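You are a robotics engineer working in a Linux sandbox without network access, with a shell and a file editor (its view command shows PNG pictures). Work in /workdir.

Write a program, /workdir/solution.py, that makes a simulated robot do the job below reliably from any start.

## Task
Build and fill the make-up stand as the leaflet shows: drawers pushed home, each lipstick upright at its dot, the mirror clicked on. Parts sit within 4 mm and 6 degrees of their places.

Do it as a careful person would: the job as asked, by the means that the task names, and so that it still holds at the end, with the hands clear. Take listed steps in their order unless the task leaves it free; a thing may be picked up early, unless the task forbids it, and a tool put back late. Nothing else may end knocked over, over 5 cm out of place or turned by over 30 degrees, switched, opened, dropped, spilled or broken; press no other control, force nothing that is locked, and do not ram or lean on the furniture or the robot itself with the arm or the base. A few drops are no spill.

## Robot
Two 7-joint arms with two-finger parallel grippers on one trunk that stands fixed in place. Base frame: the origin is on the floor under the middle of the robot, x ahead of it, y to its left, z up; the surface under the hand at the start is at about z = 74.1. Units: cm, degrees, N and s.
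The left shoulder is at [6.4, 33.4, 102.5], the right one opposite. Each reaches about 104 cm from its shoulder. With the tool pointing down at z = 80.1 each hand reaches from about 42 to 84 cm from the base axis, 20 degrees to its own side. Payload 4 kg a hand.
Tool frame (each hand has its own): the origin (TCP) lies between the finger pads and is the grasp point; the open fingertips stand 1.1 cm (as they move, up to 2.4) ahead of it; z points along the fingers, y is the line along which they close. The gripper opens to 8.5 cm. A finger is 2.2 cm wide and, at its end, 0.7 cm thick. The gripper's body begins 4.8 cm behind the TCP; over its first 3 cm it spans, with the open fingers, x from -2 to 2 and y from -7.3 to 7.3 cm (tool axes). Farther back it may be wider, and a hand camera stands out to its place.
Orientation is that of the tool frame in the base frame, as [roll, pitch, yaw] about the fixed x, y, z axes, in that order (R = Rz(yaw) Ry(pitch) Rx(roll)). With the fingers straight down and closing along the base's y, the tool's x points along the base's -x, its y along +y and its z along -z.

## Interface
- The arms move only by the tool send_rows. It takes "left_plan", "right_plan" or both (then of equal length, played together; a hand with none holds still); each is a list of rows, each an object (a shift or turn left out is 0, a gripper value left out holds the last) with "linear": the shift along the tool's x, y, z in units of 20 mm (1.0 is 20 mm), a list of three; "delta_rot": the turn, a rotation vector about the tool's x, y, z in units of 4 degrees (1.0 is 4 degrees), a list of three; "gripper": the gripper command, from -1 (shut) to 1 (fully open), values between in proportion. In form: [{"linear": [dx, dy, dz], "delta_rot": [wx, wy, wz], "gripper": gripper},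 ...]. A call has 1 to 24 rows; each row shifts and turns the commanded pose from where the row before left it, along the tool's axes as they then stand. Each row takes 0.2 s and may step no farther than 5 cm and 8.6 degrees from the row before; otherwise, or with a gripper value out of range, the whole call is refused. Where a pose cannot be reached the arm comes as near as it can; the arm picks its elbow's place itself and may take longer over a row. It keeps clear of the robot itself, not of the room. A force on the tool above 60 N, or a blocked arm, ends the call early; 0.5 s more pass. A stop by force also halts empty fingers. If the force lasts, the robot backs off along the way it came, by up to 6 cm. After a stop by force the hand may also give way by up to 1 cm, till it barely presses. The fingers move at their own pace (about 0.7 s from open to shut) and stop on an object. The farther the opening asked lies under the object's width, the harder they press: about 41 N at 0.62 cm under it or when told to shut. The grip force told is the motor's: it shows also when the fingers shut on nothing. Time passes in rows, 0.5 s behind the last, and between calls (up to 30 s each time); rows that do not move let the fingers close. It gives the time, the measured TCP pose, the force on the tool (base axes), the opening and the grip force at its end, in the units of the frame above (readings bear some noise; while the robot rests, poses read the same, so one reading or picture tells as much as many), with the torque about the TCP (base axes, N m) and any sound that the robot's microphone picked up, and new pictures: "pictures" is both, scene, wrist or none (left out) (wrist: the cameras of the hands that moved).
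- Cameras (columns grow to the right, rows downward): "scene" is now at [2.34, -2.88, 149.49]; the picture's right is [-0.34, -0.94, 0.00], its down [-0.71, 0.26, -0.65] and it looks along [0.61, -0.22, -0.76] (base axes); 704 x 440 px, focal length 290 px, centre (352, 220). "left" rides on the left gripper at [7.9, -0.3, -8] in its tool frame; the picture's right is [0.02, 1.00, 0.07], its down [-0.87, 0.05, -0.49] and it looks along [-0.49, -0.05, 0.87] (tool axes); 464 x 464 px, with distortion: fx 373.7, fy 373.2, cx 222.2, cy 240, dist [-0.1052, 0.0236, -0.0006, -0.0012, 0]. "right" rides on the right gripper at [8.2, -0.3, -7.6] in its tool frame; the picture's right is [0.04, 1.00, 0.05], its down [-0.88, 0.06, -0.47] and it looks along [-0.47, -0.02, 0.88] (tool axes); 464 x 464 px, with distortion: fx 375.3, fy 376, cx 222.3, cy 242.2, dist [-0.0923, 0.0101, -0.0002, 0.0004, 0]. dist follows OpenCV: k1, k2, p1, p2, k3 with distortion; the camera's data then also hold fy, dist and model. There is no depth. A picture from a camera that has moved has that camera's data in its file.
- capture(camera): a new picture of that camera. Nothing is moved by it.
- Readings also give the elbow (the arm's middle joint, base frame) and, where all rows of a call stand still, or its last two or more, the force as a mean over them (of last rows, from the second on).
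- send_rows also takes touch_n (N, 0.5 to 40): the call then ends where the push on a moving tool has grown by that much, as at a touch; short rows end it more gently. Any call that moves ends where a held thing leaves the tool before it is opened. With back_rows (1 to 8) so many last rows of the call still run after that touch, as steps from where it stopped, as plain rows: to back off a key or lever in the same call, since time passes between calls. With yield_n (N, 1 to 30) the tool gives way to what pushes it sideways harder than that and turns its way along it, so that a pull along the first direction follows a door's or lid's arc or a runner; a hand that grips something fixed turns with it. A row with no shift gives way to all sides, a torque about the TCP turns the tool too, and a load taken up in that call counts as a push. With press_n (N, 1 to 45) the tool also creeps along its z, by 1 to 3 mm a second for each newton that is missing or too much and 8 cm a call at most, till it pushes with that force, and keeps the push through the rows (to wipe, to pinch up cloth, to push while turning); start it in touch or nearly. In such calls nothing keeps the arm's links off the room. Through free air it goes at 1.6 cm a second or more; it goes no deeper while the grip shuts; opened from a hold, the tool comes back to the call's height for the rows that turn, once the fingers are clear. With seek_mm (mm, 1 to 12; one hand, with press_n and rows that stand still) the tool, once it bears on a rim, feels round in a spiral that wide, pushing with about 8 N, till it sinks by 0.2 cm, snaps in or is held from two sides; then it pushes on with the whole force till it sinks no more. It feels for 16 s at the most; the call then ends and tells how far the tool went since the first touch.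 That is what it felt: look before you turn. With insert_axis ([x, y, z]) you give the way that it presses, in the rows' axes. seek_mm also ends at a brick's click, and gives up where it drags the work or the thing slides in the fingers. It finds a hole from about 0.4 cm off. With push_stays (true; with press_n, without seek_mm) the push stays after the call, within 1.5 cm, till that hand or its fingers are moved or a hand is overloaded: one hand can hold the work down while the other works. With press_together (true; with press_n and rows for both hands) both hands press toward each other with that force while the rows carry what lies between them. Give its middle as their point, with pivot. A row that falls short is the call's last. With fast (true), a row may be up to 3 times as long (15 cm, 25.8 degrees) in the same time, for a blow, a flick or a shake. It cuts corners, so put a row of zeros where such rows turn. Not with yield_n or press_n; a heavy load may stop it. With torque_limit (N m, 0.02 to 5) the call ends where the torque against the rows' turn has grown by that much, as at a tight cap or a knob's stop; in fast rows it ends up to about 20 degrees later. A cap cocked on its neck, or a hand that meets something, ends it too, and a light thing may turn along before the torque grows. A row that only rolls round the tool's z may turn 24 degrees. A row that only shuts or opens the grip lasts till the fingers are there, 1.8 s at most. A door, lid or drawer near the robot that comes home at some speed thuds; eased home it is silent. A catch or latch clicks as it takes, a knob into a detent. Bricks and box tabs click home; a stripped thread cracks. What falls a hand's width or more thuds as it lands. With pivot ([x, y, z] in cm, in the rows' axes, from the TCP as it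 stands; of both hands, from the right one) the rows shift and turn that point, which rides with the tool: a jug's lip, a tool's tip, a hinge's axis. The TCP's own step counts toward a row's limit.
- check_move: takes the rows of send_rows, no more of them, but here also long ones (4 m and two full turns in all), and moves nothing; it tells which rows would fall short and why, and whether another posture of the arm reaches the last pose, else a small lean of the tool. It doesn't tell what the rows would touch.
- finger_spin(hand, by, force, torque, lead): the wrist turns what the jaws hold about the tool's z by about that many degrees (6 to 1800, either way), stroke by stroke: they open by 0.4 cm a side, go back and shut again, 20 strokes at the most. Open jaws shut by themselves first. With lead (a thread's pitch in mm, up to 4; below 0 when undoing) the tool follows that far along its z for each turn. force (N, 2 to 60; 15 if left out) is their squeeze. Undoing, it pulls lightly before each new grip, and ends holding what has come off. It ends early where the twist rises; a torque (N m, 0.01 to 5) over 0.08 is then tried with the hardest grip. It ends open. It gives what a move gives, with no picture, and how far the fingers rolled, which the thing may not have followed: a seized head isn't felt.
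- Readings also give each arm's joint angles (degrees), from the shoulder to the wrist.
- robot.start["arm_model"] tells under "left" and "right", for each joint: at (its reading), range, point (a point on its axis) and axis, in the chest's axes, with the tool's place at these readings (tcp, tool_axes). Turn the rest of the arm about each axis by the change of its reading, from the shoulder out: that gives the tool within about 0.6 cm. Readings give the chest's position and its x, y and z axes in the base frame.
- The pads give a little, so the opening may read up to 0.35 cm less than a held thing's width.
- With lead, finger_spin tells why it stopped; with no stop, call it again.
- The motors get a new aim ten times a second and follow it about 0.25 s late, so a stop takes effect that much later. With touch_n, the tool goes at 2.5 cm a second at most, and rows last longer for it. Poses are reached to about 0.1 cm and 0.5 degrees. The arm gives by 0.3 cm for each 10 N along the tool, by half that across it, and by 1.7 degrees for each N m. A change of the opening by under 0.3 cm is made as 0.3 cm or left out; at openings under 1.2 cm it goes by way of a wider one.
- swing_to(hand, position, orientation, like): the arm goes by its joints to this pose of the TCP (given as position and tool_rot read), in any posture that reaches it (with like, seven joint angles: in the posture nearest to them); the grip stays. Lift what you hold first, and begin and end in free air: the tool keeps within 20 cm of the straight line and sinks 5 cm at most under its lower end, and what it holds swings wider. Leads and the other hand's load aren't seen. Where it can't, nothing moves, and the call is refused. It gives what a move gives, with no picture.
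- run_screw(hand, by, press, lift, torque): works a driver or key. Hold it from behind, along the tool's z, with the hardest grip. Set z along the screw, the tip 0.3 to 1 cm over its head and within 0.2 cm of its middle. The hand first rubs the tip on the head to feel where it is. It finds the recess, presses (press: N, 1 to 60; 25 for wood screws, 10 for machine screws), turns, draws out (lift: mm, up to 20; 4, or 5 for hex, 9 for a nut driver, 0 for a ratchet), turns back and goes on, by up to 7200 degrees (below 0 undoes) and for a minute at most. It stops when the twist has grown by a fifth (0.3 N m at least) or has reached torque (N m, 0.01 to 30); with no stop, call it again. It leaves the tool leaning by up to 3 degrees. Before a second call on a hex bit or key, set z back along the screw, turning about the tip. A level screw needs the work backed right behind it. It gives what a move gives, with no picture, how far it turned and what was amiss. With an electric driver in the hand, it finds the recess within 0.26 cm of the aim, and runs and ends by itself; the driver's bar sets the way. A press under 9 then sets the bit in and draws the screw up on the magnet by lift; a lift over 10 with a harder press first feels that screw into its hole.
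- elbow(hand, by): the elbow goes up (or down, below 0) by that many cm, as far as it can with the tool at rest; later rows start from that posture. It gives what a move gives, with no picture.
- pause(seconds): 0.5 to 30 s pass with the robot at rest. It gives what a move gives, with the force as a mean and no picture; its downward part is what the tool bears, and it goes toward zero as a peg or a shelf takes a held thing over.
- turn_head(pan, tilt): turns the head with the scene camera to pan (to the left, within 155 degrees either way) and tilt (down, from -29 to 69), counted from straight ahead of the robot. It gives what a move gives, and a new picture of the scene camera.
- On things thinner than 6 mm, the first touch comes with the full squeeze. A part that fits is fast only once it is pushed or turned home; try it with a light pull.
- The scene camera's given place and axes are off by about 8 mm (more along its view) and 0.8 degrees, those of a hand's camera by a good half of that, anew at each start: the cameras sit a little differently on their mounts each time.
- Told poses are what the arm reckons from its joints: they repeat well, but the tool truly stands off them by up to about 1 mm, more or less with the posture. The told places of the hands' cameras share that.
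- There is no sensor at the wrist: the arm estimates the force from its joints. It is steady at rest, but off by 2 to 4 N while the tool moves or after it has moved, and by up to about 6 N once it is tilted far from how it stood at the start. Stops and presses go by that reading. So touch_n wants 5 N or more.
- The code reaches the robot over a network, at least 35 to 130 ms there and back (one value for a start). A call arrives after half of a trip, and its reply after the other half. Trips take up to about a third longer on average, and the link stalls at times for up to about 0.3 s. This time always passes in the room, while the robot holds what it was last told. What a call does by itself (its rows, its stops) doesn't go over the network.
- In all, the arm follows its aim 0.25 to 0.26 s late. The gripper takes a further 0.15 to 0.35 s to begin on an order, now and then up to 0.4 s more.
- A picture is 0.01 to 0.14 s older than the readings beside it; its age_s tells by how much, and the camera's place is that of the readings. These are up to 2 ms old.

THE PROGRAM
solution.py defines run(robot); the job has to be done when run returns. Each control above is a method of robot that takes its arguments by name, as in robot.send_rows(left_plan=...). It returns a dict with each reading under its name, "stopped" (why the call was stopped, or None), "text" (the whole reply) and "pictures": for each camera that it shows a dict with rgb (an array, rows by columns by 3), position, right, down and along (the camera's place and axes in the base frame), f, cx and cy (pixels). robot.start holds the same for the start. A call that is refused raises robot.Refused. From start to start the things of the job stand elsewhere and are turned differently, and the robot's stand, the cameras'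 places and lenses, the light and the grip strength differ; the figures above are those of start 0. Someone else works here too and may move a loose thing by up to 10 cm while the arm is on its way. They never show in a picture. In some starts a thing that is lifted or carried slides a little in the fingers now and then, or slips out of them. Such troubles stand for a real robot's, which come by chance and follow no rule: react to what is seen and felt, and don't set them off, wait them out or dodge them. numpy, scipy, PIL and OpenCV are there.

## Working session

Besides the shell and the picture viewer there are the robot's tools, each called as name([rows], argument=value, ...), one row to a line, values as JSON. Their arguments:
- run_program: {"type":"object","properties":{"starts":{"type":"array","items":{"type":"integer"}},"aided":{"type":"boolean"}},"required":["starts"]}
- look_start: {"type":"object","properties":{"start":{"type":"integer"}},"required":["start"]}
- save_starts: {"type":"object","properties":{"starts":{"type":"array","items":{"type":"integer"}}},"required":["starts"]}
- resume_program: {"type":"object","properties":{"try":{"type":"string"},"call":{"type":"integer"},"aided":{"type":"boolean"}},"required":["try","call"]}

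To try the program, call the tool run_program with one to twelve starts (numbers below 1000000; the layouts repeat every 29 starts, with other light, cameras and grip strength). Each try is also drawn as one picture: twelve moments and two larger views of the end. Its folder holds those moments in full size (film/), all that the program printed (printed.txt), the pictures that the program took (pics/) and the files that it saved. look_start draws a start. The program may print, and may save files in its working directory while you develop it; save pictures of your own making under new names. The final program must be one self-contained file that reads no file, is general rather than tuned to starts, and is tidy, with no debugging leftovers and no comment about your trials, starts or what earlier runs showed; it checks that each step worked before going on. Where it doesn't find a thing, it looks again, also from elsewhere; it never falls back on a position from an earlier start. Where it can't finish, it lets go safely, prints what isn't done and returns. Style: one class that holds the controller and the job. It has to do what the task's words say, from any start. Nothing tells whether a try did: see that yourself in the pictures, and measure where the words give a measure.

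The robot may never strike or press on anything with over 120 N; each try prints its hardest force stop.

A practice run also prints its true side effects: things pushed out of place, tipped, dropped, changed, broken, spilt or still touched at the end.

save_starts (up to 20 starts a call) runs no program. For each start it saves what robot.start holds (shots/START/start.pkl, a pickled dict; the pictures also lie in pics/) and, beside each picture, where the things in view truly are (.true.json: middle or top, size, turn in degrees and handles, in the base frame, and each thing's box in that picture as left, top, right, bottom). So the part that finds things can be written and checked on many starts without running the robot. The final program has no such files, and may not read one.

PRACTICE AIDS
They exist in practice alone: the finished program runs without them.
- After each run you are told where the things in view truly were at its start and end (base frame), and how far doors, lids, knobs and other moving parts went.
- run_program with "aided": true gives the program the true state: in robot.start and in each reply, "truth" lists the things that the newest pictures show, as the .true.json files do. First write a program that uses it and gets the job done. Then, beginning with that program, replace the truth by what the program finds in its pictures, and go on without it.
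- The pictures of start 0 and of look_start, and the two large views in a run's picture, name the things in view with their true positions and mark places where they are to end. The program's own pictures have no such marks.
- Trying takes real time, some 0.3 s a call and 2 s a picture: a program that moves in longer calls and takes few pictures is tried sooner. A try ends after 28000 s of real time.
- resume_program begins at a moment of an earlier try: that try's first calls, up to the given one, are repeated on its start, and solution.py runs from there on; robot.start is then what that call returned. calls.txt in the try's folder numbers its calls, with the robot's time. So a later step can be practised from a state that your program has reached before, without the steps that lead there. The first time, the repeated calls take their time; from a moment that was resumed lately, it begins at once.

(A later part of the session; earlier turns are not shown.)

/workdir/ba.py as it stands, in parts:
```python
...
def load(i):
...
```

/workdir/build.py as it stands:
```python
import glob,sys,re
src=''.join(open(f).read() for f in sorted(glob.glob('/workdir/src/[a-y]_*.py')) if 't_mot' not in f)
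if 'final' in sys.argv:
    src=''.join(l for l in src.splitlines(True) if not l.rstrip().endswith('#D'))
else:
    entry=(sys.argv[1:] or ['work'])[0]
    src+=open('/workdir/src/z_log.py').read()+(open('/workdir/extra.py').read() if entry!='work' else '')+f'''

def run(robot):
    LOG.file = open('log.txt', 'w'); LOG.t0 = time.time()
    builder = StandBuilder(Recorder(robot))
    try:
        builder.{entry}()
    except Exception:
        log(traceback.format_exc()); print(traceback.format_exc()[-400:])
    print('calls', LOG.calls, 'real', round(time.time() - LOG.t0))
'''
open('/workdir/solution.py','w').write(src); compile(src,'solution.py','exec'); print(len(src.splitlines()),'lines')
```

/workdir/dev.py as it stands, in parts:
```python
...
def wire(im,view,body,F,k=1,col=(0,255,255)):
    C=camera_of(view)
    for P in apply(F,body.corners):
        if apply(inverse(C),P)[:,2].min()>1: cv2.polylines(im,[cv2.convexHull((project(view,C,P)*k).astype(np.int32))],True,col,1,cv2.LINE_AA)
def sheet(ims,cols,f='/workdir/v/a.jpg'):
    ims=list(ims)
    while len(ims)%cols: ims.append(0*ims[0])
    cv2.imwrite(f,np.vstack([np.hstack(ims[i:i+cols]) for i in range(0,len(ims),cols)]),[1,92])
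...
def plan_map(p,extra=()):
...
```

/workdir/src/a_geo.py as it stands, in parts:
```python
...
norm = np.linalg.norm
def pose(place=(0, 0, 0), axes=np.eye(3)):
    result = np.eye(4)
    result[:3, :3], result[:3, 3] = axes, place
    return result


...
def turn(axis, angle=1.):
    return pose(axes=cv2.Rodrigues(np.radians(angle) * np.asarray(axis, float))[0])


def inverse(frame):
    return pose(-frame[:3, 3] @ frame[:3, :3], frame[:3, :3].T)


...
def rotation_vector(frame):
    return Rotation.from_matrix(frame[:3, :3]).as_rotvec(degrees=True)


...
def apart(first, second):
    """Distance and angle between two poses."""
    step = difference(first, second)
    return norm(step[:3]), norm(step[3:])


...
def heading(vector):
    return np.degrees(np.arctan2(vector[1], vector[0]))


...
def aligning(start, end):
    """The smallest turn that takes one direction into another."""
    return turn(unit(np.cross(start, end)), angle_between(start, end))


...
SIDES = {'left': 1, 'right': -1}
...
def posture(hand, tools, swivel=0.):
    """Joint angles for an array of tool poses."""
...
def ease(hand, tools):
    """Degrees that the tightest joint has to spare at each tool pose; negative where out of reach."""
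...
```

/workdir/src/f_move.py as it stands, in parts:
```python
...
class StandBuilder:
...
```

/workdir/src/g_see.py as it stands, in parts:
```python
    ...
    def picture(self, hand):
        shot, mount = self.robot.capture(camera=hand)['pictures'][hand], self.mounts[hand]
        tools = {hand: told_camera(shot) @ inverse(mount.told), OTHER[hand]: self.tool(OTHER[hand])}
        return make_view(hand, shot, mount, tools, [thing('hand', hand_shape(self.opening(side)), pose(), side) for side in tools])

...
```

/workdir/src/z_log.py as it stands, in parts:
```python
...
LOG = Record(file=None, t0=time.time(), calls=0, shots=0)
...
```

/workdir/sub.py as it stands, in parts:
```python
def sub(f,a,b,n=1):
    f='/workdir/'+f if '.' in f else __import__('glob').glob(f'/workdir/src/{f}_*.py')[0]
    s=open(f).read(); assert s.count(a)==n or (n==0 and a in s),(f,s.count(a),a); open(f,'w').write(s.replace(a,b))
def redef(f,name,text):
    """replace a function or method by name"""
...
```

```bash
cd /workdir && cat src/f_move.py src/g_see.py
```

```text
# ---------------------------------------------------------------- the controller and the job

WIDE_OPEN = 8.5
STAND_OFF = 7.  # from how far back the hand closes in on a part
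ON_TABLE = np.array([.4, .4, .05, .1, .1, 2.5])  # how far a pose may be off: three shifts and three turns
ARM_ERROR = np.array([.06, .06, .06, .1, .1, .1])
FOUND = .45  # edge support times colour match from which a thing counts as seen
GAZES = np.array([turn(Z, bearing) @ turn(X, -90 - dip) @ turn(Z, roll)  # ways for a camera to face
                  for bearing in range(0, 360, 20) for dip in (25, 40, 57, 75) for roll in range(0, 360, 30)])


class StandBuilder:
    def __init__(self, robot):
        self.robot, self.state = robot, robot.start
        self.aims = {hand: self.tool(hand) for hand in SIDES}
        self.mounts = {hand: Record(pose=pose(), told=inverse(self.tool(hand)) @ told_camera(robot.start['pictures'][hand]))
                       for hand in SIDES}
        self.parks = {hand: shift(40, 44 * side, 110) @ turn(Y, -15) @ FINGERS_DOWN for hand, side in SIDES.items()}
        self.kinds = all_kinds()
        self.scale, self.height = 1., 74.  # of the kit and of the table; both are measured in the survey
        self.things = []  # all that has been found
        self.stand = []  # the parts that sit in their places
        self.holders = np.zeros((0, 3))  # points on the dark rack, block and plate that the parts come in
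        self.table = self.base = None

    # ------------------------------------------------------------ moving

    def tool(self, hand):
        axes = Rotation.from_euler('xyz', self.state[hand + '_tool_rot'], degrees=True).as_matrix()
        return pose(self.state[hand + '_position'], axes)

    def opening(self, hand):
        return self.state[hand + '_opening']

    def held(self, hand):
        return [item for item in self.things if item.hand == hand]

    def where(self, item):
        return self.tool(item.hand) @ item.pose if item.hand else item.pose

    def play(self, paths, opening=None, **options):
        """Leads hands through lists of poses; returns why they were stopped, or None."""
        count, plans = max(map(len, paths.values())), {}
        grip = {} if opening is None else {'gripper': float(np.clip(2 * opening / WIDE_OPEN - 1, -1, 1))}
        for hand, path in paths.items():
            path = [self.aims[hand]] + path + path[-1:] * (count - len(path))
            plans[hand + '_plan'] = [{'linear': (step[:3] / 2).tolist(), 'delta_rot': (step[3:] / 4).tolist(), **grip}
                                     for step in map(difference, path, path[1:])]
            self.aims[hand] = path[-1]
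        for first in range(0, count, 24):
            self.state = self.robot.send_rows(**{key: rows[first:first + 24] for key, rows in plans.items()}, **options)
            if self.state['stopped']:
                break
        log_play(self, paths, opening, options)  #D
        for hand in paths:
            distance, angle = apart(self.aims[hand], self.tool(hand))
            if self.state['stopped'] or 'press_n' in options or distance > .6 or angle > 2.5:
                self.aims[hand] = self.tool(hand)
        return self.state['stopped']

    def move(self, hand, goal, step=2., **options):
        """A short straight move that ends at rest."""
        start = self.aims[hand]
        change = difference(start, goal)
        count = int(max(norm(change[:3]), norm(change[3:]) / 2) / step) + 1
        return self.play({hand: [nudged(start, change * (i + 1) / count) for i in range(count)] + [goal]}, **options)

    def set_opening(self, hand, opening):
        self.play({hand: [self.aims[hand]] * 2}, opening)

    def obstacles(self, without=()):
        return np.vstack([self.holders] + [apply(item.pose, item.shape.skin) for item in self.things
                                           if not item.hand and all(item is not other for other in without)])

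    def clearance(self, body, frames, points, enough):
        """The least distance of a shape, at any of the poses, from the points and from the table."""
        centres = np.array([apply(frame, body.centre) for frame in frames])
        reach = body.radius + enough
        points = points[((points > centres.min(0) - reach) & (points < centres.max(0) + reach)).all(1)]
        return min(min(gap_to(body, frame, points, enough), apply(frame, body.corners)[..., 2].min() - self.height)
                   for frame in frames)

    def room(self, hand, tool, points, enough=3.):
        """The clearance of a hand as it is now, with what it holds, at a tool pose."""
        load = [(hand_shape(round(self.opening(hand), 1)), tool)] + [(item.shape, tool @ item.pose) for item in self.held(hand)]
        return min(self.clearance(body, [frame], points, enough) for body, frame in load)

    def arm_gap(self, hand, tools):
        """How near an arm and its load come to the other arm and its load, at any of the tool poses."""
        def balls(side, poses):
            loads = [np.c_[apply(tool @ item.pose, spread_out(item.shape.corners.reshape(-1, 3), 10)), np.ones(10)]
                     for item in self.held(side) for tool in poses]
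            return np.vstack([arm_balls(side, poses)] + loads)

        return ball_gap(balls(hand, tools), balls(OTHER[hand], [self.tool(OTHER[hand])]))

    def strain(self, hand, tools, spare=2.):
        """A cost for each tool pose: for joints near their limits and for spinning the wrist; infinite out of reach."""
        margin = ease(hand, tools)
        spin = abs(posture(hand, tools)[:, 6] - self.state[hand + '_joint angles'][6])
        wrists = tools[:, :3, 3] - WRIST_TO_TCP * tools[:, :3, 2]
        return np.where((margin > spare) & (wrists[:, 0] > 18), .02 * np.maximum(28 - margin, 0) ** 2 + .01 * spin, np.inf)

    def plan_travel(self, hand, goal):
        """The lowest way to a pose that keeps clear of everything on the table."""
        start, points = self.aims[hand], self.obstacles()
        ends = [(end[:3, 3], self.room(hand, end, points)) for end in (start, goal)]
        best = None
        for rise, lean in itertools.product((0, 3, 6, 10, 15, 21, 28), (0, 25)):
            level = max(start[2, 3], goal[2, 3]) + rise
            stops = [shift(z=min(level, max(end[2, 3], self.height + 38)) - end[2, 3]) @ end for end in (start, goal)]
            stops = [drawn_in(hand, pose(stop[:3, 3], (turn(Y, -lean) @ stop)[:3, :3])) for stop in stops]
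            path, roll = [start], self.state[hand + '_joint angles'][6]
            for stop in stops + [goal]:
                if sum(apart(path[-1], stop)) > .01:
                    path += route(hand, path[-1], stop, roll)
            squeeze = max(min([2.5] + [free - .4 + .1 * norm(tool[:3, 3] - end) for end, free in ends])
                          - self.room(hand, tool, points)
                          for first, second in zip(path, path[1:] + [goal])
                          for tool in (nudged(first, difference(first, second) / 2), second))
            fault = 20 * max(squeeze, 0) + max(-ease(hand, path[1:] + [goal]).min(), 0)
            if best is None or fault < best[0]:
                best = fault, path[1:] + [goal] * 2
            if fault == 0:
                break
        log('travel fault', hand, best[0], rise, lean) if best[0] else None  #D
        if best[0] > 50:
            raise RuntimeError('there is no free way for the arm')
        return best[1]

    def travel(self, hand, goal, later=()):
        """Moves through free air; the other arm makes way for this and for the poses that come later."""
        path = self.plan_travel(hand, goal)
        if goal is not self.parks[hand] and self.arm_gap(hand, path + list(later)) < 5:
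            self.park(OTHER[hand])
        stopped = self.play({hand: path})
        distance, angle = apart(self.tool(hand), goal)
        if stopped or distance > .6 or angle > 2.5:
            raise RuntimeError(f'the {hand} arm did not arrive: {stopped or "out of reach"}')

    def park(self, hand):
        if apart(self.tool(hand), self.parks[hand])[0] > 2:
            self.travel(hand, self.parks[hand])

    # ------------------------------------------------------------ looking

    def picture(self, hand):
        shot, mount = self.robot.capture(camera=hand)['pictures'][hand], self.mounts[hand]
        tools = {hand: told_camera(shot) @ inverse(mount.told), OTHER[hand]: self.tool(OTHER[hand])}
        return make_view(hand, shot, mount, tools, [thing('hand', hand_shape(self.opening(side)), pose(), side) for side in tools])

    def viewpoint(self, hand, points, distance, dislike):
        """The best tool pose from which to see the points, and its cost; dislike rates the lines of sight."""
        target, camera = points.mean(0), self.mounts[hand].told @ self.mounts[hand].pose
        obstacles, other = self.obstacles(), OTHER[hand]
        blockers = [(item.shape, self.where(item), -.1) for item in self.things]
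        blockers.append((hand_shape(round(self.opening(other), 1)), self.tool(other), .3))
        tools = np.vstack([pose(target) @ GAZES @ shift(z=-distance - more) @ turn(X, -7) @ inverse(camera) for more in (0, 7, 16)])
        towards = apply(inverse(self.aims[hand] @ camera @ turn(X, 7)), target)
        if angle_between(towards, Z) < 14 and norm(towards) > distance - 5:
            tools = np.vstack([tools, self.aims[hand][None]])
        eyes = (tools @ camera)[:, :3, 3]
        costs = self.strain(hand, tools, 10) + dislike(unit(target - eyes)) + .5 * abs(norm(target - eyes, axis=1) - distance)
        costs += 4 * (norm(tools[:, :3, 3] - self.aims[hand][:3, 3], axis=1) > .1)
        best = np.inf, None
        for index in np.argsort(costs):
            if costs[index] >= best[0]:
                break
            if self.arm_gap(hand, [tools[index]]) > 6:
                cost = costs[index] + 25 * (1 - unhidden(eyes[index], points, blockers).mean())
                if cost < best[0] and self.clearance(hand_shape(WIDE_OPEN), [tools[index]], obstacles, 4) > 3.9:
                    best = cost, tools[index]
        return best

    def look_at(self, points, distance, dislike, hands=SIDES):
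        """A picture of the points by the free hand that sees them best, as a list of one view or none."""
        options = [(*self.viewpoint(hand, points, distance, dislike), hand) for hand in hands if not self.held(hand)]
        cost, tool, hand = min(options, key=lambda option: option[0])
        log('look_at', hand, cost)  #D
        if tool is None:
            return []
        if sum(apart(tool, self.aims[hand])) > .1:
            self.travel(hand, tool)
        if self.opening(hand) < 8:
            self.set_opening(hand, WIDE_OPEN)
        return [self.picture(hand)]

    def look_round(self, place, distance, count, hands=SIDES):
        """Pictures of a place from several sides."""
        views = []

        def dislike(rays):
            return 20 * abs(rays[:, 2] + .85) + sum(30 * np.maximum(rays @ view.told[:3, 2] - .5, 0) for view in views)

        for _ in range(count):
            views += self.look_at(np.array([place]), distance, dislike, hands)
        return views

    def sweep(self, skew=0):
        """Pictures of the whole table from above, by both hands at once."""
        columns = [((8, 0), (-52, -4)), ((28, 10), (-34, -3)), ((44, 20), (-12, 0))]
        views = []
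        for x, lean, row in ((66, 36, columns), (45, 27, columns[::-1])):
            for column in row:
                goals = {hand: shift(x - skew / 4, y, self.height + 38) @ turn(X, roll) @ turn(Z, -skew * SIDES[hand])
                         @ turn(Y, -lean) @ FINGERS_DOWN for hand, (y, roll) in zip(SIDES, column)}
                views += self.look_from(goals, WIDE_OPEN)
        return views

    def look_from(self, goals, opening):
        """Takes both hands, high above the table, to their goals, and a picture with each."""
        paths = {}
        for hand, goal in goals.items():
            above = drawn_in(hand, shift(z=goal[2, 3] - self.aims[hand][2, 3]) @ self.aims[hand])
            roll = self.state[hand + '_joint angles'][6]
            paths[hand] = route(hand, self.aims[hand], above, roll) + route(hand, above, goal, roll) + [goal] * 2
        self.play(paths, opening)
        return [self.picture(hand) for hand in goals]

    # ------------------------------------------------------------ finding

    def resize(self, factor):
        self.scale *= factor
        for name, kind in self.kinds.items():
            rescale(kind.shape, 1 if name == 'leaflet' else factor)

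    def spread(self, item, spread):
        """The spread of a thing's pose, without the turn that a round thing doesn't show."""
        return np.array(spread, float) * [1, 1, 1, 1, 1, self.kinds[item.name].symmetry != ROUND]

    def overlaps(self, item, others):
        points = apply(item.pose, item.shape.skin)
        return any((distance_to(other.shape, apply(inverse(self.where(other)), points)) < -.15).mean() > .04 for other in others
                   if norm(self.where(other)[:3, 3] - item.pose[:3, 3]) < item.shape.radius + other.shape.radius)

    def likeliest(self, name, views, others, stances, near=None, height_doubt=.15):
        """The best match in the views for a kind of thing that is none of the others, with its score."""
        kind, area = self.kinds[name], self.table
        if near is not None:
            area = area * (norm(GRID_ORIGIN + CELL * np.stack(np.indices(GRID_CELLS), -1) - near[:2], axis=2) < 22)
        layer = layer_maker(views, others, self.height, self.table)

        def offers(stance, sunk):
            period = 360 / kind.symmetry if stance[2, 2] > .99 else 360
            for score, frame in proposals(marks_of(kind.shape, stance, sunk), period, layer, area if area.any() else self.table):
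                item = thing(name, kind.shape, shift(z=self.height) @ frame @ stance)
                item.sunk = sunk
                yield score, item

        best = -1., None
        ranked = heapq.merge(*itertools.starmap(offers, stances), key=lambda offer: -offer[0])
        for rank, (_, item) in enumerate(itertools.islice(ranked, 20)):
            upward = abs(item.pose[2, :3])
            shifts = (.25 + .05 * (kind.shape.high - kind.shape.low)) * (1 - upward) + height_doubt * upward
            spread = self.spread(item, np.r_[shifts, .5 + 2.5 * upward])
            if kind.shape.radius < 5.5:
                adjust(sightings(views, [item], others), [(item, spread * [1, 1, 1, 1, 1, 4], item.pose)], (3, 2))
            result = fit(item, views, spread, others, wide=kind.shape.radius >= 5.5)
            score = result.support * result.amount / (result.amount + 8) * colour_match(item, views, others)
            if score > best[0] and not self.overlaps(item, others):
                best = score, item
            if best[0] > FOUND + .1 and rank >= (6 if kind.symmetry == 1 else 1):
                break
        log('likeliest', name, best[0], rank, best[1] and best[1].pose[:3, 3])  #D
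        return best

    def find(self, name, views, near=None, stances=None, **options):
        """Finds a thing that isn't known yet. Where the views don't show it, more are taken and added to them."""
        kind = self.kinds[name]
        for attempt in range(6):
            score, item = self.likeliest(name, views, self.things, stances or [(kind.stance, kind.sunk)],
                                         near if attempt < 3 else None, **options)
            if score > FOUND - .02 * attempt:
                self.things.append(item)
                return item
            place = near if near is not None and attempt == 0 else item and apply(item.pose, item.shape.centre)
            if attempt in (2, 4) or place is None:
                for hand in SIDES:
                    self.park(hand)
                views += self.sweep(20 * attempt - 10)
            else:
                views += self.look_round(place, 22 + kind.shape.radius, 2)
        raise LookupError(f'the {name} is nowhere to be seen')

    def calibrate_on_fingers(self, hand, views):
        """Finds how a camera sits on its hand from where it shows the fingers."""
        mount, trials = self.mounts[hand], []
        for offset in (-.7, 0, .7):
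            mount.pose = shift(y=offset)
            search(finger_sightings(views), mount, [.4, .3, .5, .1, .1, .4],
                   lambda seen: -leverage(seen, camera_of(seen.view, seen.subject)))
            fingers = finger_sightings(views)
            adjust(fingers, [(mount, np.full(6, .5), pose())])
            trials.append((support(fingers)[0], mount.pose))
        mount.pose = max(trials, key=lambda trial: trial[0])[1]

    def calibrate(self, views, parts):
        """Fits the cameras' mounts, the kit's scale and the table's height to parts that stand on the table."""
        def scale_and_height(seen):
            outward = ((seen.world - seen.subject.pose[:3, 3]) * seen.gain).sum(1)
            return np.c_[.03 * outward, seen.gain[:, 2]] * (seen.subject.hand is None)

        for tolerance in (5, 4, 3, 2, 1.5, 1, .8, .8):
            for part in parts:
                part.pose = levelled(part.pose, self.height)
            free = [(mount, np.full(6, .5), pose()) for mount in self.mounts.values()]
            free += [(view.error, .6 * ARM_ERROR, pose()) for view in views]
            free += [(part, np.array([1, 1, 0, 0, 0, 5.]), part.pose) for part in parts]
            step, _ = adjust(sightings(views, parts, self.things) + finger_sightings(views[:6]), free, (tolerance,),
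                             scale_and_height, 2)
            self.resize(1 + .03 * step[-2])
            self.height += step[-1]
        log('calibrated', self.scale * 26.4, self.height, *[difference(pose(), m.pose) for m in self.mounts.values()], support(sightings(views, parts, self.things))[0], support(finger_sightings(views[:6]))[0])  #D

    def survey(self):
        """Calibrates the hand cameras and finds all parts and what stands in their way."""
        views = self.look_from({hand: shift(58, y, self.height + 38) @ turn(Y, -30) @ FINGERS_DOWN
                                for hand, y in zip(SIDES, (16, -30))}, 2.5) + self.sweep()
        for hand, mount in self.mounts.items():
            own = [view for view in views if view.name == hand]
            self.calibrate_on_fingers(hand, own[:2])
            mount.table = table_colour(own, self.height)
        self.resize(.96)
        self.table = table_area(views, self.height)
        large = ('base', 'deck', 'drawer', 'drawer')
        self.height = np.median([self.find(name, views, height_doubt=.8).pose[2, 3] for name in large])
        self.calibrate(views, self.things)
        self.things = []
        self.base, *_ = parts = [self.find(name, views) for name in large]
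        self.find('leaflet', views)
        for hand, side in SIDES.items():
            self.parks[hand][1, 3] = side * max(44, side * self.base.pose[1, 3] + 42)
        for hand in SIDES:
            self.park(OTHER[hand])
            views += self.look_round(self.base.pose[:3, 3], 34, 3, [hand])
        self.calibrate(views, parts)
        uprights = [self.find('upright', views) for _ in SLOTS]
        self.find('back panel', views, np.mean([part.pose[:3, 3] for part in uprights], axis=0) + 4 * Z)
        for shade in SHADES:
            self.find(shade + ' lipstick', views)
        brushes = [self.find(name, views) for name in CUPS for _ in CUPS[name]]
        self.find('post', views, np.mean([part.pose[:3, 3] for part in brushes], axis=0) + 5 * Z)
        self.find('mirror', views)
        layer = layer_maker(views, self.things, self.height, self.table)
        dark = cv2.morphologyEx(np.uint8(np.maximum(layer('dark', .4), layer('dark', 2.6)) > .55), cv2.MORPH_OPEN, np.ones((4, 4)))
        cells = GRID_ORIGIN + 2 * CELL * np.argwhere(dark[::2, ::2])
        self.holders = np.vstack([np.c_[cells, np.full(len(cells), self.height + z)] for z in (.9, 2.6)])
        log_survey(self, views)  #D
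```

```bash
cd /workdir && cat src/h_hold.py src/m_job.py src/z_log.py; cat dev.py sub.py tr.py mont.py; cat extra.py | head -30
```

```text
    # ------------------------------------------------------------ measuring

    def shift_stand(self, change, but=None):
        for part in self.stand:
            if part is not but:
                part.pose = change @ part.pose

    def measure(self, views, items, spreads):
        """Fits things to close views, as the first view's arm reckons; returns the support of each."""
        free = [(item, self.spread(item, spread), item.pose) for item, spread in zip(items, spreads)]
        for item, spread, _ in free:
            all_seen = sightings(views, [item], self.things)
            if all_seen:
                search(all_seen, item, spread, lambda seen: leverage(seen, placed(seen.subject, seen.view)))
        errors = [(view.error, ARM_ERROR, pose()) for view in views[1:]]
        for tolerances in ((3, 2, 1.5), (1.2, 1, .8, .8)):
            all_seen = sightings(views, items, self.things)
            adjust(all_seen, free + errors, tolerances)
        shares = [support([seen for seen in all_seen if seen.subject is item])[0] for item in items]
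        log('measure', *[w for (i, _, p), s in zip(free, shares) for w in (i.name, s, difference(p, i.pose))], *[difference(pose(), v.error.pose) for v in views[1:]])  #D
        log_fit(self, items[0].name.split()[0], views, items)  #D
        return shares

    def landmark(self):
        """The part by which the whole stand is placed: the deck once it is on, else the base."""
        return [part for part in self.stand if part.name in ('base', 'deck')][-1]

    def measure_at_stand(self, views, items, spreads):
        landmark = self.landmark()
        before = landmark.pose
        *shares, share = self.measure(views, items + [landmark], spreads + [ON_TABLE / [2, 2, 1, 1, 1, 3]])
        if share < .4:
            landmark.pose = before
            raise RuntimeError('the stand is not where it was')
        for part in self.stand:
            if all(part is not item for item in items + [landmark]):
                part.pose = landmark.pose @ inverse(before) @ part.pose
        return shares

    def both_views(self, hand, part, low_end=99):
        """A picture of a part by the hand that works on it, and one from the side by the other hand."""
        tool = self.tool(hand)
        points = apply(self.where(part), spread_out(part.shape.skin[part.shape.skin[:, 2] < low_end], 60))
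        own_ray = unit(points.mean(0) - (tool @ self.mounts[hand].told)[:3, 3])

        def dislike(rays):
            return 14 * (1 - abs(rays @ tool[:3, 1])) + 20 * (rays @ own_ray) ** 2

        aside = self.look_at(points, 20 + part.shape.radius, dislike, [OTHER[hand]])
        return [self.picture(hand)] + aside

    # ------------------------------------------------------------ planning grips

    def grip_frame(self, grip):
        """The tool's pose in the part's frame."""
        return pose(grip.point * self.scale) @ grip.axes @ shift(z=1 - fingertip(grip.width * self.scale))

    def fit_hand(self, part, frame, grip, points):
        """What it costs to have the hand on a part at a pose, and the opening to come and go with."""
        tool, width = frame @ self.grip_frame(grip), grip.width * self.scale
        lifted = [shift(z=rise) @ tool for rise in (0, 2.5, 5)]
        shut = self.clearance(hand_shape(round(width, 1)), lifted, points, 1.5)
        best = -1., None
        for play in (1.2, .7, .35) if shut > .08 else ():
            opening = round(width + 2 * play, 1)
            body, way_in = hand_shape(opening), [tool @ shift(z=-back) for back in (0, 1.5, 3.5, STAND_OFF)]
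            around = self.clearance(body, way_in, points, 1.5)
            own = self.clearance(body, way_in, apply(frame, part.shape.skin), play)
            best = max(best, (min(around, shut, 1.3 * own), opening))
            if around > play:
                break
        return (2.5 / best[0] if best[0] > .08 else np.inf), best[1]

    def holds_cleanly(self, part, grip):
        """Whether only the pads touch the part in this grip."""
        points = apply(inverse(self.grip_frame(grip)), part.shape.skin)
        width = grip.width * self.scale
        beyond = (abs(points[:, 1]) > width / 2 + .06) | (points[:, 2] < -4.2)
        return distance_to(hand_shape(round(width, 1)), points[beyond]).min(initial=1) > .25

    def grip_options(self, part, starts, ends, hands=SIDES):
        """All grips with which a hand reaches a part at one of the starts and one of the ends, the cheapest first."""
        kind, options = self.kinds[part.name], []
        frames = np.array([self.grip_frame(grip) for grip in kind.grips])
        poses = [(np.array(places)[:, None] @ kind.turns).reshape(-1, 4, 4) for places in (starts, ends)]
        for hand in hands:
            strains = [self.strain(hand, (places @ frames[:, None]).reshape(-1, 4, 4)).reshape(len(frames), -1)
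                       for places in poses]
            options += [Record(hand=hand, grip=grip, poses=poses, strains=pair, cost=grip.cost + sum(map(np.min, pair)))
                        for grip, *pair in zip(kind.grips, *strains)]
        return sorted((option for option in options if option.cost < np.inf), key=lambda option: option.cost)

    def plan_grip(self, part, ends, extra=lambda grip, end: 0., hands=SIDES):
        """The best hand and grip to take a part to one of the end poses, or None; extra adds to their costs."""
        points, best = self.obstacles([part]), None

        def cheapest(option, which, limit):
            found = None
            for index in np.argsort(option.strains[which]):
                frame, cost = option.poses[which][index], option.strains[which][index]
                if cost >= limit:
                    break
                cost += extra(option.grip, frame) if which else 0
                if cost < limit:
                    squeeze, opening = self.fit_hand(part, frame, option.grip, points)
                    if cost + squeeze - 1.7 < limit:
                        limit, found = cost + squeeze - 1.7, Record(pose=frame, opening=opening, cost=cost + squeeze - 1.7)
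            return found

        for option in self.grip_options(part, [part.pose], ends, hands):
            limit = (best.cost if best else np.inf) - option.grip.cost
            if option.cost - option.grip.cost < limit and self.holds_cleanly(part, option.grip):
                start = cheapest(option, 0, limit - option.strains[1].min())
                end = start and cheapest(option, 1, limit - start.cost)
                if end:
                    best = Record(hand=option.hand, grip=option.grip, frame=self.grip_frame(option.grip), start=start,
                                  end=end, cost=option.grip.cost + start.cost + end.cost)
        log('plan', part.name, *([best.hand, best.grip.point, best.grip.lean, 'cost', best.cost, best.start.cost, best.end.cost, 'open', best.start.opening, best.end.opening] if best else [None]))  #D
        return best

    # ------------------------------------------------------------ taking and putting

    def pick_up(self, part, plan):
        hand, turned = plan.hand, inverse(part.pose) @ plan.start.pose
        goal = plan.start.pose @ plan.frame
        self.set_opening(hand, plan.start.opening)
        self.travel(hand, goal @ shift(z=-STAND_OFF), [goal, shift(z=8) @ goal])
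        upward = abs(part.pose[2, :3])
        if self.measure([self.picture(hand)], [part], [np.r_[.3 - .28 * upward, .3 + 2 * upward]])[0] < .4:
            raise RuntimeError(f'the {part.name} is not where it was')
        part.pose = part.pose @ turned
        goal = part.pose @ plan.frame
        self.move(hand, goal @ shift(z=-4.5))
        stopped = self.move(hand, goal, touch_n=9)
        if stopped and apart(self.tool(hand), goal)[0] > .5:
            self.move(hand, goal @ shift(z=-STAND_OFF))
            raise RuntimeError(f'the fingers met something on their way to the {part.name}')
        self.set_opening(hand, 0)
        if abs(self.opening(hand) + .1 - plan.grip.width * self.scale) > .35 or self.opening(hand) < .06:
            self.let_go(hand, plan.start.opening)
            raise RuntimeError(f'the fingers did not close on the {part.name}')
        sliding = difference(plan.frame, inverse(part.pose) @ self.tool(hand)) * [1, 0, 1, 0, 1, 0]
        part.pose, part.hand = inverse(nudged(plan.frame, sliding)), hand
        self.move(hand, shift(z=part.sunk + 3) @ self.aims[hand], step=.8)
        part.sunk = 0.
        self.check_held(part)

    def check_held(self, part):
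        if self.opening(part.hand) < .06:
            raise RuntimeError(f'the {part.name} has slipped out of the fingers')

    def let_go(self, hand, opening):
        self.set_opening(hand, opening)
        for part in self.held(hand):
            part.pose, part.hand = self.where(part), None
        self.move(hand, self.aims[hand] @ shift(z=-STAND_OFF), step=1.2)

    def in_hand_spread(self, plan):
        closing = plan.grip.closing
        return np.r_[.25 - .19 * closing, .6 + 2 * closing]

    def lower(self, hand, goal, depth):
        """Lowers a held part by the depth of its seat; returns how far it stops short."""
        self.move(hand, shift(z=depth + 1) @ goal)
        self.move(hand, shift(z=depth + .4) @ goal, step=.3)
        lag = self.aims[hand] @ inverse(self.tool(hand))
        self.move(hand, lag @ shift(z=-.06) @ goal, step=.22, touch_n=7)
        return self.tool(hand)[2, 3] - goal[2, 3]

    def insert(self, part, plan):
        """Lowers a held part into its seat in the stand and lets go."""
        hand, depth = plan.hand, self.kinds[part.name].depth * self.scale
        seat = inverse(part.host.pose) @ plan.end.pose
        goal = plan.end.pose @ inverse(part.pose)
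        self.travel(hand, shift(z=depth + 1.8) @ goal, [goal, goal @ shift(z=-STAND_OFF)])
        for attempt in range(4):
            self.check_held(part)
            self.measure_at_stand(self.both_views(hand, part, 3.5), [part], [self.in_hand_spread(plan)])
            goal = part.host.pose @ seat @ inverse(part.pose)
            short = self.lower(hand, goal, depth)
            log('short', part.name, short)  #D
            if short < .22:
                return self.let_go(hand, plan.end.opening)
            self.move(hand, shift(z=depth + 1.2) @ goal, step=.8)
        raise RuntimeError(f'the {part.name} does not go in')

    def misplacement(self, part, hand):
        """Looks at a part in the stand; returns the step from its seat to where it is."""
        share, = self.measure_at_stand(self.both_views(hand, part), [part], [[.15, .15, .15, 2, 2, 2]])
        if share < .4:
            raise RuntimeError(f'the {part.name} is not in its place')
        steps = [difference(part.host.pose @ part.seat, part.pose @ turned) for turned in self.kinds[part.name].turns]
        step = self.spread(part, min(steps, key=lambda step: norm(step[3:])))
        log('PLACED', part.name, step)  #D
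        return step

    def named(self, name):
        return [item for item in self.things if item.name == name]

    def test(self):
        self.survey()
        self.stand = [self.base]
        s = self.scale
        def put(part, host, x, y, z):
            part.host, part.seat = host, shift(x * s, y * s, z * s)
            plan = self.plan_grip(part, [host.pose @ part.seat])
            self.pick_up(part, plan)
            self.insert(part, plan)
            self.misplacement(part, plan.hand)
            self.stand.append(part)
        for part, x in zip(self.named('upright'), SLOTS):
            put(part, self.base, x, SLOT_Y, BASE_TOP - TAB)
        put(self.named('back panel')[0], self.base, 0, GROOVE_Y, BASE_TOP - TAB)
        deck = self.named('deck')[0]
        put(deck, self.base, 0, SLOT_Y, BASE_TOP + STOREY)
        for shade, x in zip(SHADES, HOLES):
            put(self.named(shade + ' lipstick')[0], deck, x, HOLE_Y, DECK_TOP)
        for name in CUPS:
            for part, x in zip(self.named(name), CUPS[name]):
                put(part, deck, x, CUP_Y, DECK_TOP)
        put(self.named('post')[0], deck, 0, CUP_Y, DECK_TOP)
        put(self.named('mirror')[0], self.named('post')[0], 0, 0, POST_TOP)


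# ---------------------------------------------------------------- development only
import pickle, time, os, traceback
np.set_printoptions(precision=2, suppress=True, linewidth=200)
LOG = Record(file=None, t0=time.time(), calls=0, shots=0)


def log(*words):
    def text(w):
        if isinstance(w, (float, np.floating)): return f'{w:.2f}'
        if isinstance(w, np.ndarray) and w.shape == (4, 4): return text(np.r_[w[:3, 3], Rotation.from_matrix(w[:3, :3]).as_euler('xyz', degrees=True).round(1)])
        if isinstance(w, np.ndarray): return '[' + ' '.join(f'{x:g}' for x in (w.ravel().round(2) + 0.)) + ']'
        return str(w)
    print(f'{LOG.calls} {time.time() - LOG.t0:.0f}s', *map(text, words), file=LOG.file, flush=True)


def log_play(self, paths, opening, options):
    if LOG.file:
        for h in paths:
            t = self.tool(h)
            log('   .', h[0], len(paths[h]), t[:3, 3], 'err', t[:3, 3] - self.aims[h][:3, 3], apart(t, self.aims[h])[1], 'F', np.array(self.state[h + '_wrist_force']),
                'open', self.opening(h), options or '', self.state['stopped'] or '', *[l for l in self.state['text'].split('\n') if 'sound' in l or 'heard' in l])


def log_survey(self, views):
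    if LOG.file:
        pickle.dump({k: v for k, v in self.__dict__.items() if k != 'robot'}, open('world.pkl', 'wb'))


def overlay(view, all_seen, k=2):
    im = cv2.resize((255 * (view.rgb[:, :, ::-1] / 255) ** .8).astype(np.uint8), None, fx=k, fy=k, interpolation=cv2.INTER_CUBIC)
    for s in all_seen:
        if s.view is view:
            match(s, 1.)
            for p, o, w in zip(s.pixels, s.offsets, s.strength):
                cv2.circle(im, tuple(np.rint(((p + .5) * k - .5) * 8).astype(int).tolist()), 9, (0, 255, 0) if abs(o) < 1.2 and w > .4 else (0, 0, 255), -1, cv2.LINE_AA, 3)
    return im


def log_fit(self, tag, views, items):
    if LOG.file and views:
        os.makedirs('fits', exist_ok=True)
        seen = sightings(views, items, self.things)
        cv2.imwrite(f'fit_{LOG.calls:04d}_{tag}.jpg', np.hstack([overlay(v, seen) for v in views]), [1, 88])
        light = [Record(**{**v.__dict__, 'smooth': None, 'tones': None, 'rgb': cv2.imencode('.png', v.rgb)[1], 'hands': [(h.hand, 2 * abs(h.shape.points[:, 1]).min()) for h in v.hands]}) for v in views]
        with open('fits.pkl', 'ab') as f:
            pickle.dump(dict(call=LOG.calls, tag=tag, views=light, scale=self.scale, height=self.height, items=[[t is i for t in self.things].index(True) for i in items],
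                             things=[(t.name, t.pose, t.hand, t.sunk) for t in self.things]), f)


class Recorder:
    def __init__(self, robot):
        self.robot, self.start, self.Refused = robot, robot.start, robot.Refused
        self.file = open('tape.pkl', 'wb'); self.keep('start', {}, robot.start)

    def keep(self, name, kw, reply):
        reply = dict(reply, pictures={k: dict(p, rgb=cv2.imencode('.png', p['rgb'])[1]) for k, p in (reply.get('pictures') or {}).items()})
        pickle.dump((name, kw, reply), self.file); self.file.flush()

    def __getattr__(self, name):
        def call(**kw):
            reply = getattr(self.robot, name)(**kw); LOG.calls += 1; self.keep(name, kw, reply)
            return reply
        return call
import glob,pickle,time,sys
for _f in sorted(glob.glob('/workdir/src/[a-e]_*.py')): exec(compile(open(_f).read(),_f,'exec'))
open('/tmp/cls.py','w').write(''.join(open(f).read() for f in sorted(glob.glob('/workdir/src/[f-m]_*.py'))))
for _f in ('/tmp/cls.py','/workdir/src/z_log.py'): exec(compile(open(_f).read(),_f,'exec'))
def wire(im,view,body,F,k=1,col=(0,255,255)):
    C=camera_of(view)
    for P in apply(F,body.corners):
        if apply(inverse(C),P)[:,2].min()>1: cv2.polylines(im,[cv2.convexHull((project(view,C,P)*k).astype(np.int32))],True,col,1,cv2.LINE_AA)
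def sheet(ims,cols,f='/workdir/v/a.jpg'):
    ims=list(ims)
    while len(ims)%cols: ims.append(0*ims[0])
    cv2.imwrite(f,np.vstack([np.hstack(ims[i:i+cols]) for i in range(0,len(ims),cols)]),[1,92])
def ray(v,u):
    K=np.array([[v.focal[0],0,v.centre[0]],[0,v.focal[1],v.centre[1]],[0,0,1]])
    x=cv2.undistortPoints(np.array([[u]],float),K,np.array(v.lens,float))[0,0];C=camera_of(v);return C[:3,3],unit(C[:3,:3]@np.r_[x,1])
def plan_map(p,extra=()):
    im=cv2.cvtColor(np.uint8(p.table*110),8)
    def put(P,col):
        c=np.clip(np.rint((P[:,:2]-GRID_ORIGIN)/CELL).astype(int),0,np.array(GRID_CELLS)-1); im[c[:,0],c[:,1]]=col
    put(p.holders,(0,0,255))
    for t in p.things: put(apply(p.where(t),t.shape.skin),{'post':(0,255,0),'mirror':(255,0,255)}.get(t.name,(0,255,255)))
    for P,col in extra: put(P,col)
    return im[::-1,::-1].copy()
def sub(f,a,b,n=1):
    f='/workdir/'+f if '.' in f else __import__('glob').glob(f'/workdir/src/{f}_*.py')[0]
    s=open(f).read(); assert s.count(a)==n or (n==0 and a in s),(f,s.count(a),a); open(f,'w').write(s.replace(a,b))
def redef(f,name,text):
    """replace a function or method by name"""
    import re,glob
    f=glob.glob(f'/workdir/src/{f}_*.py')[0]; L=open(f).read().split('\n')
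    i=[k for k,l in enumerate(L) if re.match(r'( {4})?def '+name+r'\(',l)]; assert len(i)==1,(name,i); i=i[0]
    ind=len(L[i])-len(L[i].lstrip()); j=i+1
    while j<len(L) and (not L[j].strip() or len(L[j])-len(L[j].lstrip())>ind): j+=1
    while not L[j-1].strip(): j-=1
    new=text.strip('\n').split('\n') if text.strip() else []
    if not new:
        while j<len(L) and not L[j].strip(): j+=1
    open(f,'w').write('\n'.join(L[:i]+new+L[j:]))
import json, pickle, numpy as np
def truth(i):
    seen={}
    for c in ['scene','left','right']:
        for t in json.load(open(f'/workdir/shots/{i}/pics/000_{c}.true.json'))['things']:
            t.pop('box',0); seen[(t['name'],tuple(t.get('centre',[])))]=t
    return list(seen.values())
if __name__=='__main__':
  names=set()
  for i in range(29):
    T=truth(i); s=f'{i:2d} '
    for t in T:
        names.add(t['name'])
        k={'make-up stand base':'B','white back panel':'W','pink drawer':'D','top deck':'T','black powder brush':'br'}.get(t['name'])
        if k=='B': s+=f"L{t['size'][0]} z{t['foot_top_z'][0]} "
        if k: s+=f"{k}({t['centre'][0]:.0f},{t['centre'][1]:.0f},{t['yaw']:.0f}) "
    print(s)
  print(names)
import sys, cv2, numpy as np
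# usage: mont.py out cols scale rot files...
out, cols, sc, rot = sys.argv[1], int(sys.argv[2]), float(sys.argv[3]), int(sys.argv[4])
ims=[]
for f in sys.argv[5:]:
    im=cv2.imread(f)
    if rot and 'scene' not in f: im=im[::-1,::-1].copy()
    im=cv2.resize(im,None,fx=sc,fy=sc,interpolation=cv2.INTER_CUBIC if sc>1 else cv2.INTER_AREA)
    cv2.putText(im,f.split('/')[-1][:-4],(5,18),0,.6,(0,255,255),2)
    ims.append(im)
H=max(i.shape[0] for i in ims);W=max(i.shape[1] for i in ims)
ims=[cv2.copyMakeBorder(i,0,H-i.shape[0],0,W-i.shape[1],0) for i in ims]
while len(ims)%cols: ims.append(np.zeros_like(ims[0]))
cv2.imwrite(out,np.vstack([np.hstack(ims[i:i+cols]) for i in range(0,len(ims),cols)]))
```

```bash
cd /workdir && cat > tape.py <<'EOF'
import pickle,sys,glob
def tape(run):
    f=open(glob.glob(f'/workdir/runs/{run}*/tape.pkl')[0],'rb'); out=[]
    while True:
        try: out.append(pickle.load(f))
        except Exception: return out
if __name__=='__main__':
    T=tape(sys.argv[1]); a,b=int(sys.argv[2]),int(sys.argv[3]); h=sys.argv[4]
    for i,(n,kw,r) in enumerate(T):
        if a<=i<=b and n!='capture':
            print(i,n,{k:(len(v) if 'plan' in k else v) for k,v in kw.items()},r['time_s'],r[h+'_position'],r[h+'_tool_rot'],r[h+'_joint angles'],r.get('stopped'))
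            if len(sys.argv)>5: print(r['text'])
EOF
python tape.py 012 20 31 left; python tape.py 012 31 31 left x; python - <<'EOF'
import pickle
s=pickle.load(open('/workdir/shots/20/start.pkl','rb'))
for j in s['arm_model']['left']['joints'] if 'joints' in s['arm_model']['left'] else s['arm_model']['left']: print(j)
EOF
```

```text
20 send_rows {'left_plan': 8, 'right_plan': 8} 21.6 [44.99, 7.98, 111.99] [-179.9, -27.0, 0.2] [19.0, 7.6, -29.9, 92.0, 26.2, 64.9, -56.0] None
23 send_rows {'right_plan': 6} 41.4 [44.98, 8.0, 112.0] [180.0, -27.0, 0.2] [18.9, 7.5, -29.9, 92.0, 26.2, 64.9, -56.0] None
24 send_rows {'left_plan': 11} 44.5 [47.78, -9.26, 94.89] [-148.0, -20.1, -31.7] [49.3, 47.0, -28.7, 70.9, 57.8, 82.5, -62.4] None
26 send_rows {'left_plan': 14} 48.3 [58.34, 11.79, 97.51] [161.2, 6.3, 44.2] [-10.1, 34.8, -40.1, 83.9, 10.6, 53.2, -72.2] None
28 send_rows {'left_plan': 24} 54.1 [45.55, 5.24, 97.47] [-164.5, 21.4, -139.6] [2.5, 33.1, -67.7, 105.1, 62.6, 65.9, 48.3] None
29 send_rows {'left_plan': 24} 59.3 [40.74, 2.78, 96.6] [153.2, -21.3, 70.1] [16.5, 65.2, -100.0, 106.4, 86.4, 117.5, 175.5] None
30 send_rows {'left_plan': 24} 60.0 [40.75, 2.78, 96.63] [153.1, -21.4, 70.3] [16.6, 65.1, -99.9, 106.3, 86.4, 117.5, 175.4] None
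31 send_rows {'left_plan': 7} 60.8 [40.75, 2.78, 96.63] [153.1, -21.4, 70.3] [16.6, 65.1, -99.9, 106.3, 86.4, 117.5, 175.4] None
31 send_rows {'left_plan': 7} 60.8 [40.75, 2.78, 96.63] [153.1, -21.4, 70.3] [16.6, 65.1, -99.9, 106.3, 86.4, 117.5, 175.4] None
time_s: 60.8
left_position: [40.75, 2.78, 96.63]
left_tool_rot: [153.1, -21.4, 70.3]
left_wrist_force: [2.3, 0.2, -2.1]
left_torque: [-0.07, 0.15, 0.1]
left_opening: 8.51
left_gripper_force: 0.0
left_joint angles: [16.6, 65.1, -99.9, 106.3, 86.4, 117.5, 175.4]
left_elbow: [42.68, 23.39, 120.8]
left hand out of reach, approached as far as the arm can: row 1 (row 1: joint 6, 7 at its end (1 is at the shoulder); short by 0.1 cm and 8.0 degrees)
right_position: [39.98, -43.99, 110.01]
right_tool_rot: [179.9, -15.2, 0.0]
right_wrist_force: [0.2, 2.2, -0.3]
right_torque: [-0.34, -0.16, -0.11]
right_opening: 8.51
right_gripper_force: 0.0
right_joint angles: [-10.7, -4.5, 11.4, 102.8, -5.2, 67.6, 23.6]
right_elbow: [2.8, -32.98, 144.39]
left joints allow a turn about the tool's z of: [0.0, -360.0]
chest position: [-0.01, 0.02, 102.48]
chest axes: [[1.0, 0.0, 0.0], [0.0, 1.0, 0.0], [0.0, 0.0, 1.0]]
head pan, tilt: [-0.9, 56.4]
at
range
point
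axis
slides
tcp
tool_axes
```

```bash
cd /workdir && python - <<'EOF'
from sub import *
redef('a','route','''
def route(hand, stops, roll):
    """Poses through the stops in small steps; the tool spins the way round that the last joint, now at roll, allows."""
    def steps(start, end, extra_spin):
        swing = rotation_vector(aligning(start[:3, 2], end[:3, 2]))
        spin = heading((inverse(turn(swing) @ start) @ end)[:, 0]) + extra_spin
        count = int(np.ceil(max(norm(end[:3, 3] - start[:3, 3]) / 4.5, np.hypot(spin, norm(swing)) / 8.2) - 1e-3))
        return [pose(start[:3, 3] * (1 - t) + end[:3, 3] * t, (turn(swing, t) @ start @ turn(Z, spin * t))[:3, :3])
                for t in np.arange(1, count + 1) / max(count, 1)]

    path = stops[:1]
    for first, second in zip(stops, stops[1:]):
        rolls = np.unwrap(np.r_[roll, posture(hand, path + steps(first, second, 0))[:, 6]], period=360)
        path = path + steps(first, second, -360 * SIDES[hand] * round(rolls[-1] / 360))
    return path[1:] + stops[-1:] * 2
''')
sub('f','''            path, roll = [start], self.state[hand + '_joint angles'][6]
            for stop in stops + [goal]:
                if sum(apart(path[-1], stop)) > .01:
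                    path += route(hand, path[-1], stop, roll)
''','''            path = route(hand, [start, *stops, goal], self.state[hand + '_joint angles'][6])
''')
sub('f','for first, second in zip(path, path[1:] + [goal])','for first, second in zip([start] + path, path)')
sub('f','ease(hand, path[1:] + [goal])','ease(hand, path)')
sub('f','best = fault, path[1:] + [goal] * 2','best = fault, path')
sub('g','''            roll = self.state[hand + '_joint angles'][6]
            paths[hand] = route(hand, self.aims[hand], above, roll) + route(hand, above, goal, roll) + [goal] * 2
''','''            paths[hand] = route(hand, [self.aims[hand], above, goal], self.state[hand + '_joint angles'][6])
''')
EOF
touch extra.py; cat extra.py | wc -l; python build.py test
```

```text
0
1448 lines
```

run_program(starts=[20], aided=true)

```text
start 20: the program ran to its end; ended at 147 s after 71 calls; force stops 0; side effects: none; picture: runs/013_start20/film.png
truly, at the start (base frame, cm): make-up stand base middle [56.9, 1.9, 75.2], turned -152.0 degrees; upright panel middle [53.9, 44.8, 78.4], turned 119.0 degrees; upright panel middle [55.8, 41.6, 78.4], turned 119.0 degrees; upright panel middle [57.6, 38.3, 78.4], turned 119.0 degrees; white back panel middle [52.1, 48.1, 78.0], turned 29.0 degrees; pink drawer middle [46.4, 18.9, 77.2], turned -123.0 degrees; pink drawer middle [63.4, 22.3, 77.2], turned 95.0 degrees; top deck middle [82.2, -13.0, 76.3], turned 17.0 degrees; ruby lipstick middle [59.8, -13.9, 78.0], turned -53.0 degrees; rose lipstick middle [58.6, -19.8, 78.0], turned -61.0 degrees; coral lipstick middle [68.4, -51.2, 78.0], turned -146.0 degrees; plum lipstick middle [56.9, -34.7, 78.0], turned -58.0 degrees; cocoa lipstick middle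 [56.0, -12.4, 78.0], turned 167.0 degrees; onyx lipstick middle [74.7, -31.0, 78.0], turned -76.0 degrees; black powder brush middle [46.4, -17.4, 81.2], turned 127.0 degrees; teal shadow brush middle [50.8, -35.6, 80.5], turned -90.0 degrees
truly, at the end (base frame, cm): make-up stand base middle [56.9, 1.9, 75.2], turned -152.0 degrees; upright panel middle [53.9, 44.8, 78.4], turned 119.0 degrees; upright panel middle [55.8, 41.6, 78.4], turned 119.0 degrees; upright panel middle [57.6, 38.3, 78.4], turned 119.0 degrees; white back panel middle [52.1, 48.1, 78.0], turned 29.0 degrees; pink drawer middle [46.4, 18.9, 77.2], turned -123.0 degrees; pink drawer middle [63.4, 22.3, 77.2], turned 95.0 degrees; top deck middle [82.2, -13.0, 76.3], turned 17.0 degrees; ruby lipstick middle [59.8, -13.9, 78.0], turned -53.0 degrees; rose lipstick middle [58.6, -19.8, 78.0], turned -61.0 degrees; coral lipstick middle [68.4, -51.2, 78.0], turned -146.0 degrees; plum lipstick middle [56.9, -34.7, 78.0], turned -58.0 degrees; cocoa lipstick middle [56.0, -12.4, 78.0], turned 167.0 degrees; onyx lipstick middle [74.7, -31.0, 78.0], turned -76.0 degrees; black powder brush middle [46.4, -17.4, 81.2], turned 127.0 degrees; teal shadow brush middle [50.8, -35.6, 80.5], turned -90.0 degrees
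    put(part, self.base, x, SLOT_Y, BASE_TOP - TAB)
    ~~~^^^^^^^^^^^^^^^^^^^^^^^^^^^^^^^^^^^^^^^^^^^^
  File "solution.py", line 1358, in put
    self.pick_up(part, plan)
    ~~~~~~~~~~~~^^^^^^^^^^^^
  File "solution.py", line 1275, in pick_up
    hand, turned = plan.hand, inverse(part.pose) @ plan.start.pose
                   ^^^^^^^^^
AttributeError: 'NoneType' object has no attribute 'hand'

calls 71 real 147
```

```bash
cd /workdir && grep -v '   \. ' runs/013_start20/log.txt | tail -n +11 | head -70
```

```text
23 45s look_at left 29.25
25 47s look_at left 29.36
27 50s look_at left 35.47
32 59s look_at right 29.26
34 62s look_at right 29.35
36 65s look_at right 34.82
39 71s calibrated 24.68 74.57 [0.14 -0.34 0.66 0.03 0.39 -0.24] [0.06 0.26 -0.08 -0.18 -0.49 -0.04] 0.88 0.91
39 71s likeliest upright 0.83 1 [57.52 38.33 74.9]
39 72s likeliest upright 0.33 19 [108.67 -46.61 74.95]
39 72s look_at right 5.28
42 78s look_at right 15.23
44 82s likeliest upright 0.24 19 [107.26 -47.73 74.88]
44 82s look_at right 4.57
46 85s look_at right 15.37
48 89s likeliest upright 0.21 19 [90.33 69.37 74.94]
67 105s likeliest upright 0.60 5 [56.64 37.91 74.87]
67 106s likeliest upright 0.83 6 [57.54 38.35 74.87]
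67 107s likeliest back panel 0.86 1 [52.04 48.21 74.93]
67 109s likeliest ruby lipstick 0.49 19 [59.81 -13.81 74.58]
67 110s likeliest rose lipstick 0.57 1 [58.61 -19.7 74.56]
67 112s likeliest coral lipstick 0.63 1 [68.41 -51.11 74.6]
67 114s likeliest plum lipstick 0.49 19 [56.91 -34.62 74.57]
67 117s likeliest cocoa lipstick 0.49 19 [56.04 -12.35 74.61]
67 118s likeliest onyx lipstick 0.56 1 [74.67 -30.93 74.57]
67 120s likeliest powder brush 0.52 19 [46.38 -17.33 75.01]
67 123s likeliest powder brush 0.44 19 [48.39 -25.53 74.99]
67 123s look_at left 4.24
69 134s look_at left 4.28
71 139s likeliest powder brush 0.46 19 [48.39 -25.56 75]
71 140s likeliest shadow brush 0.65 1 [50.86 -35.53 75.06]
71 142s likeliest shadow brush 0.64 1 [49.4 -29.62 75.05]
71 144s likeliest post 0.53 19 [47.39 -21.47 74.91]
71 147s likeliest mirror 0.45 19 [41.41 39.12 75.04]
71 147s plan upright None
71 147s Traceback (most recent call last):
  File "solution.py", line 1445, in run
    builder.test()
    ~~~~~~~~~~~~^^
  File "solution.py", line 1363, in test
    put(part, self.base, x, SLOT_Y, BASE_TOP - TAB)
    ~~~^^^^^^^^^^^^^^^^^^^^^^^^^^^^^^^^^^^^^^^^^^^^
  File "solution.py", line 1358, in put
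    self.pick_up(part, plan)
    ~~~~~~~~~~~~^^^^^^^^^^^^
  File "solution.py", line 1275, in pick_up
    hand, turned = plan.hand, inverse(part.pose) @ plan.start.pose
                   ^^^^^^^^^
AttributeError: 'NoneType' object has no attribute 'hand'
```

```bash
cd /workdir && cat >> dev.py <<'EOF'
from tape import tape
class Replay:
    """plays back a recorded run; raises EOFError where the calls differ"""
    class Refused(Exception): pass
    def __init__(self,run):
        self.T=tape(run); self.i=0; self.start=self.dec(self.T[0][2])
    def dec(self,r): return dict(r,pictures={k:dict(p,rgb=cv2.imdecode(p['rgb'],1)) for k,p in r['pictures'].items()})
    def __getattr__(self,name):
        def call(**kw):
            self.i+=1; LOG.calls=self.i
            if self.i>=len(self.T) or self.T[self.i][0]!=name: raise EOFError((self.i,name))
            return self.dec(self.T[self.i][2])
        return call
def tape_views(p,run,upto=9999):
    """all views of a run, made for builder p"""
    R=Replay(run); out=[]; keep=p.state,p.robot; p.robot=R
    for i,(n,kw,r) in enumerate(R.T[:upto+1]):
        if n=='capture': R.i=i-1; v=p.picture(kw['camera']); v.call=i; out.append(v)
        else: p.state=r
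    p.state,p.robot=keep; return out
def world(run):
    R=Replay(run); p=StandBuilder(R); p.__dict__.update(pickle.load(open(glob.glob(f'/workdir/runs/{run}*/world.pkl')[0],'rb'))); return p
EOF
cat > /tmp/a.py <<'EOF'
from dev import *
p=world('013'); V=tape_views(p,'013',39)
ims=[]
for v in V:
    if v.name=='left' and v.call<22:
        im=v.rgb[:,:,::-1].copy()
        for t in p.things: wire(im,v,t.shape,t.pose)
        ims.append(im[::-1,::-1])
m=plan_map(p); ims.append(cv2.copyMakeBorder(m,0,464-248,0,0,0))
sheet(ims,4)
EOF
python /tmp/a.py 2>&1 || PYTHONPATH=. python /tmp/a.py
```

```text
(no output)
```

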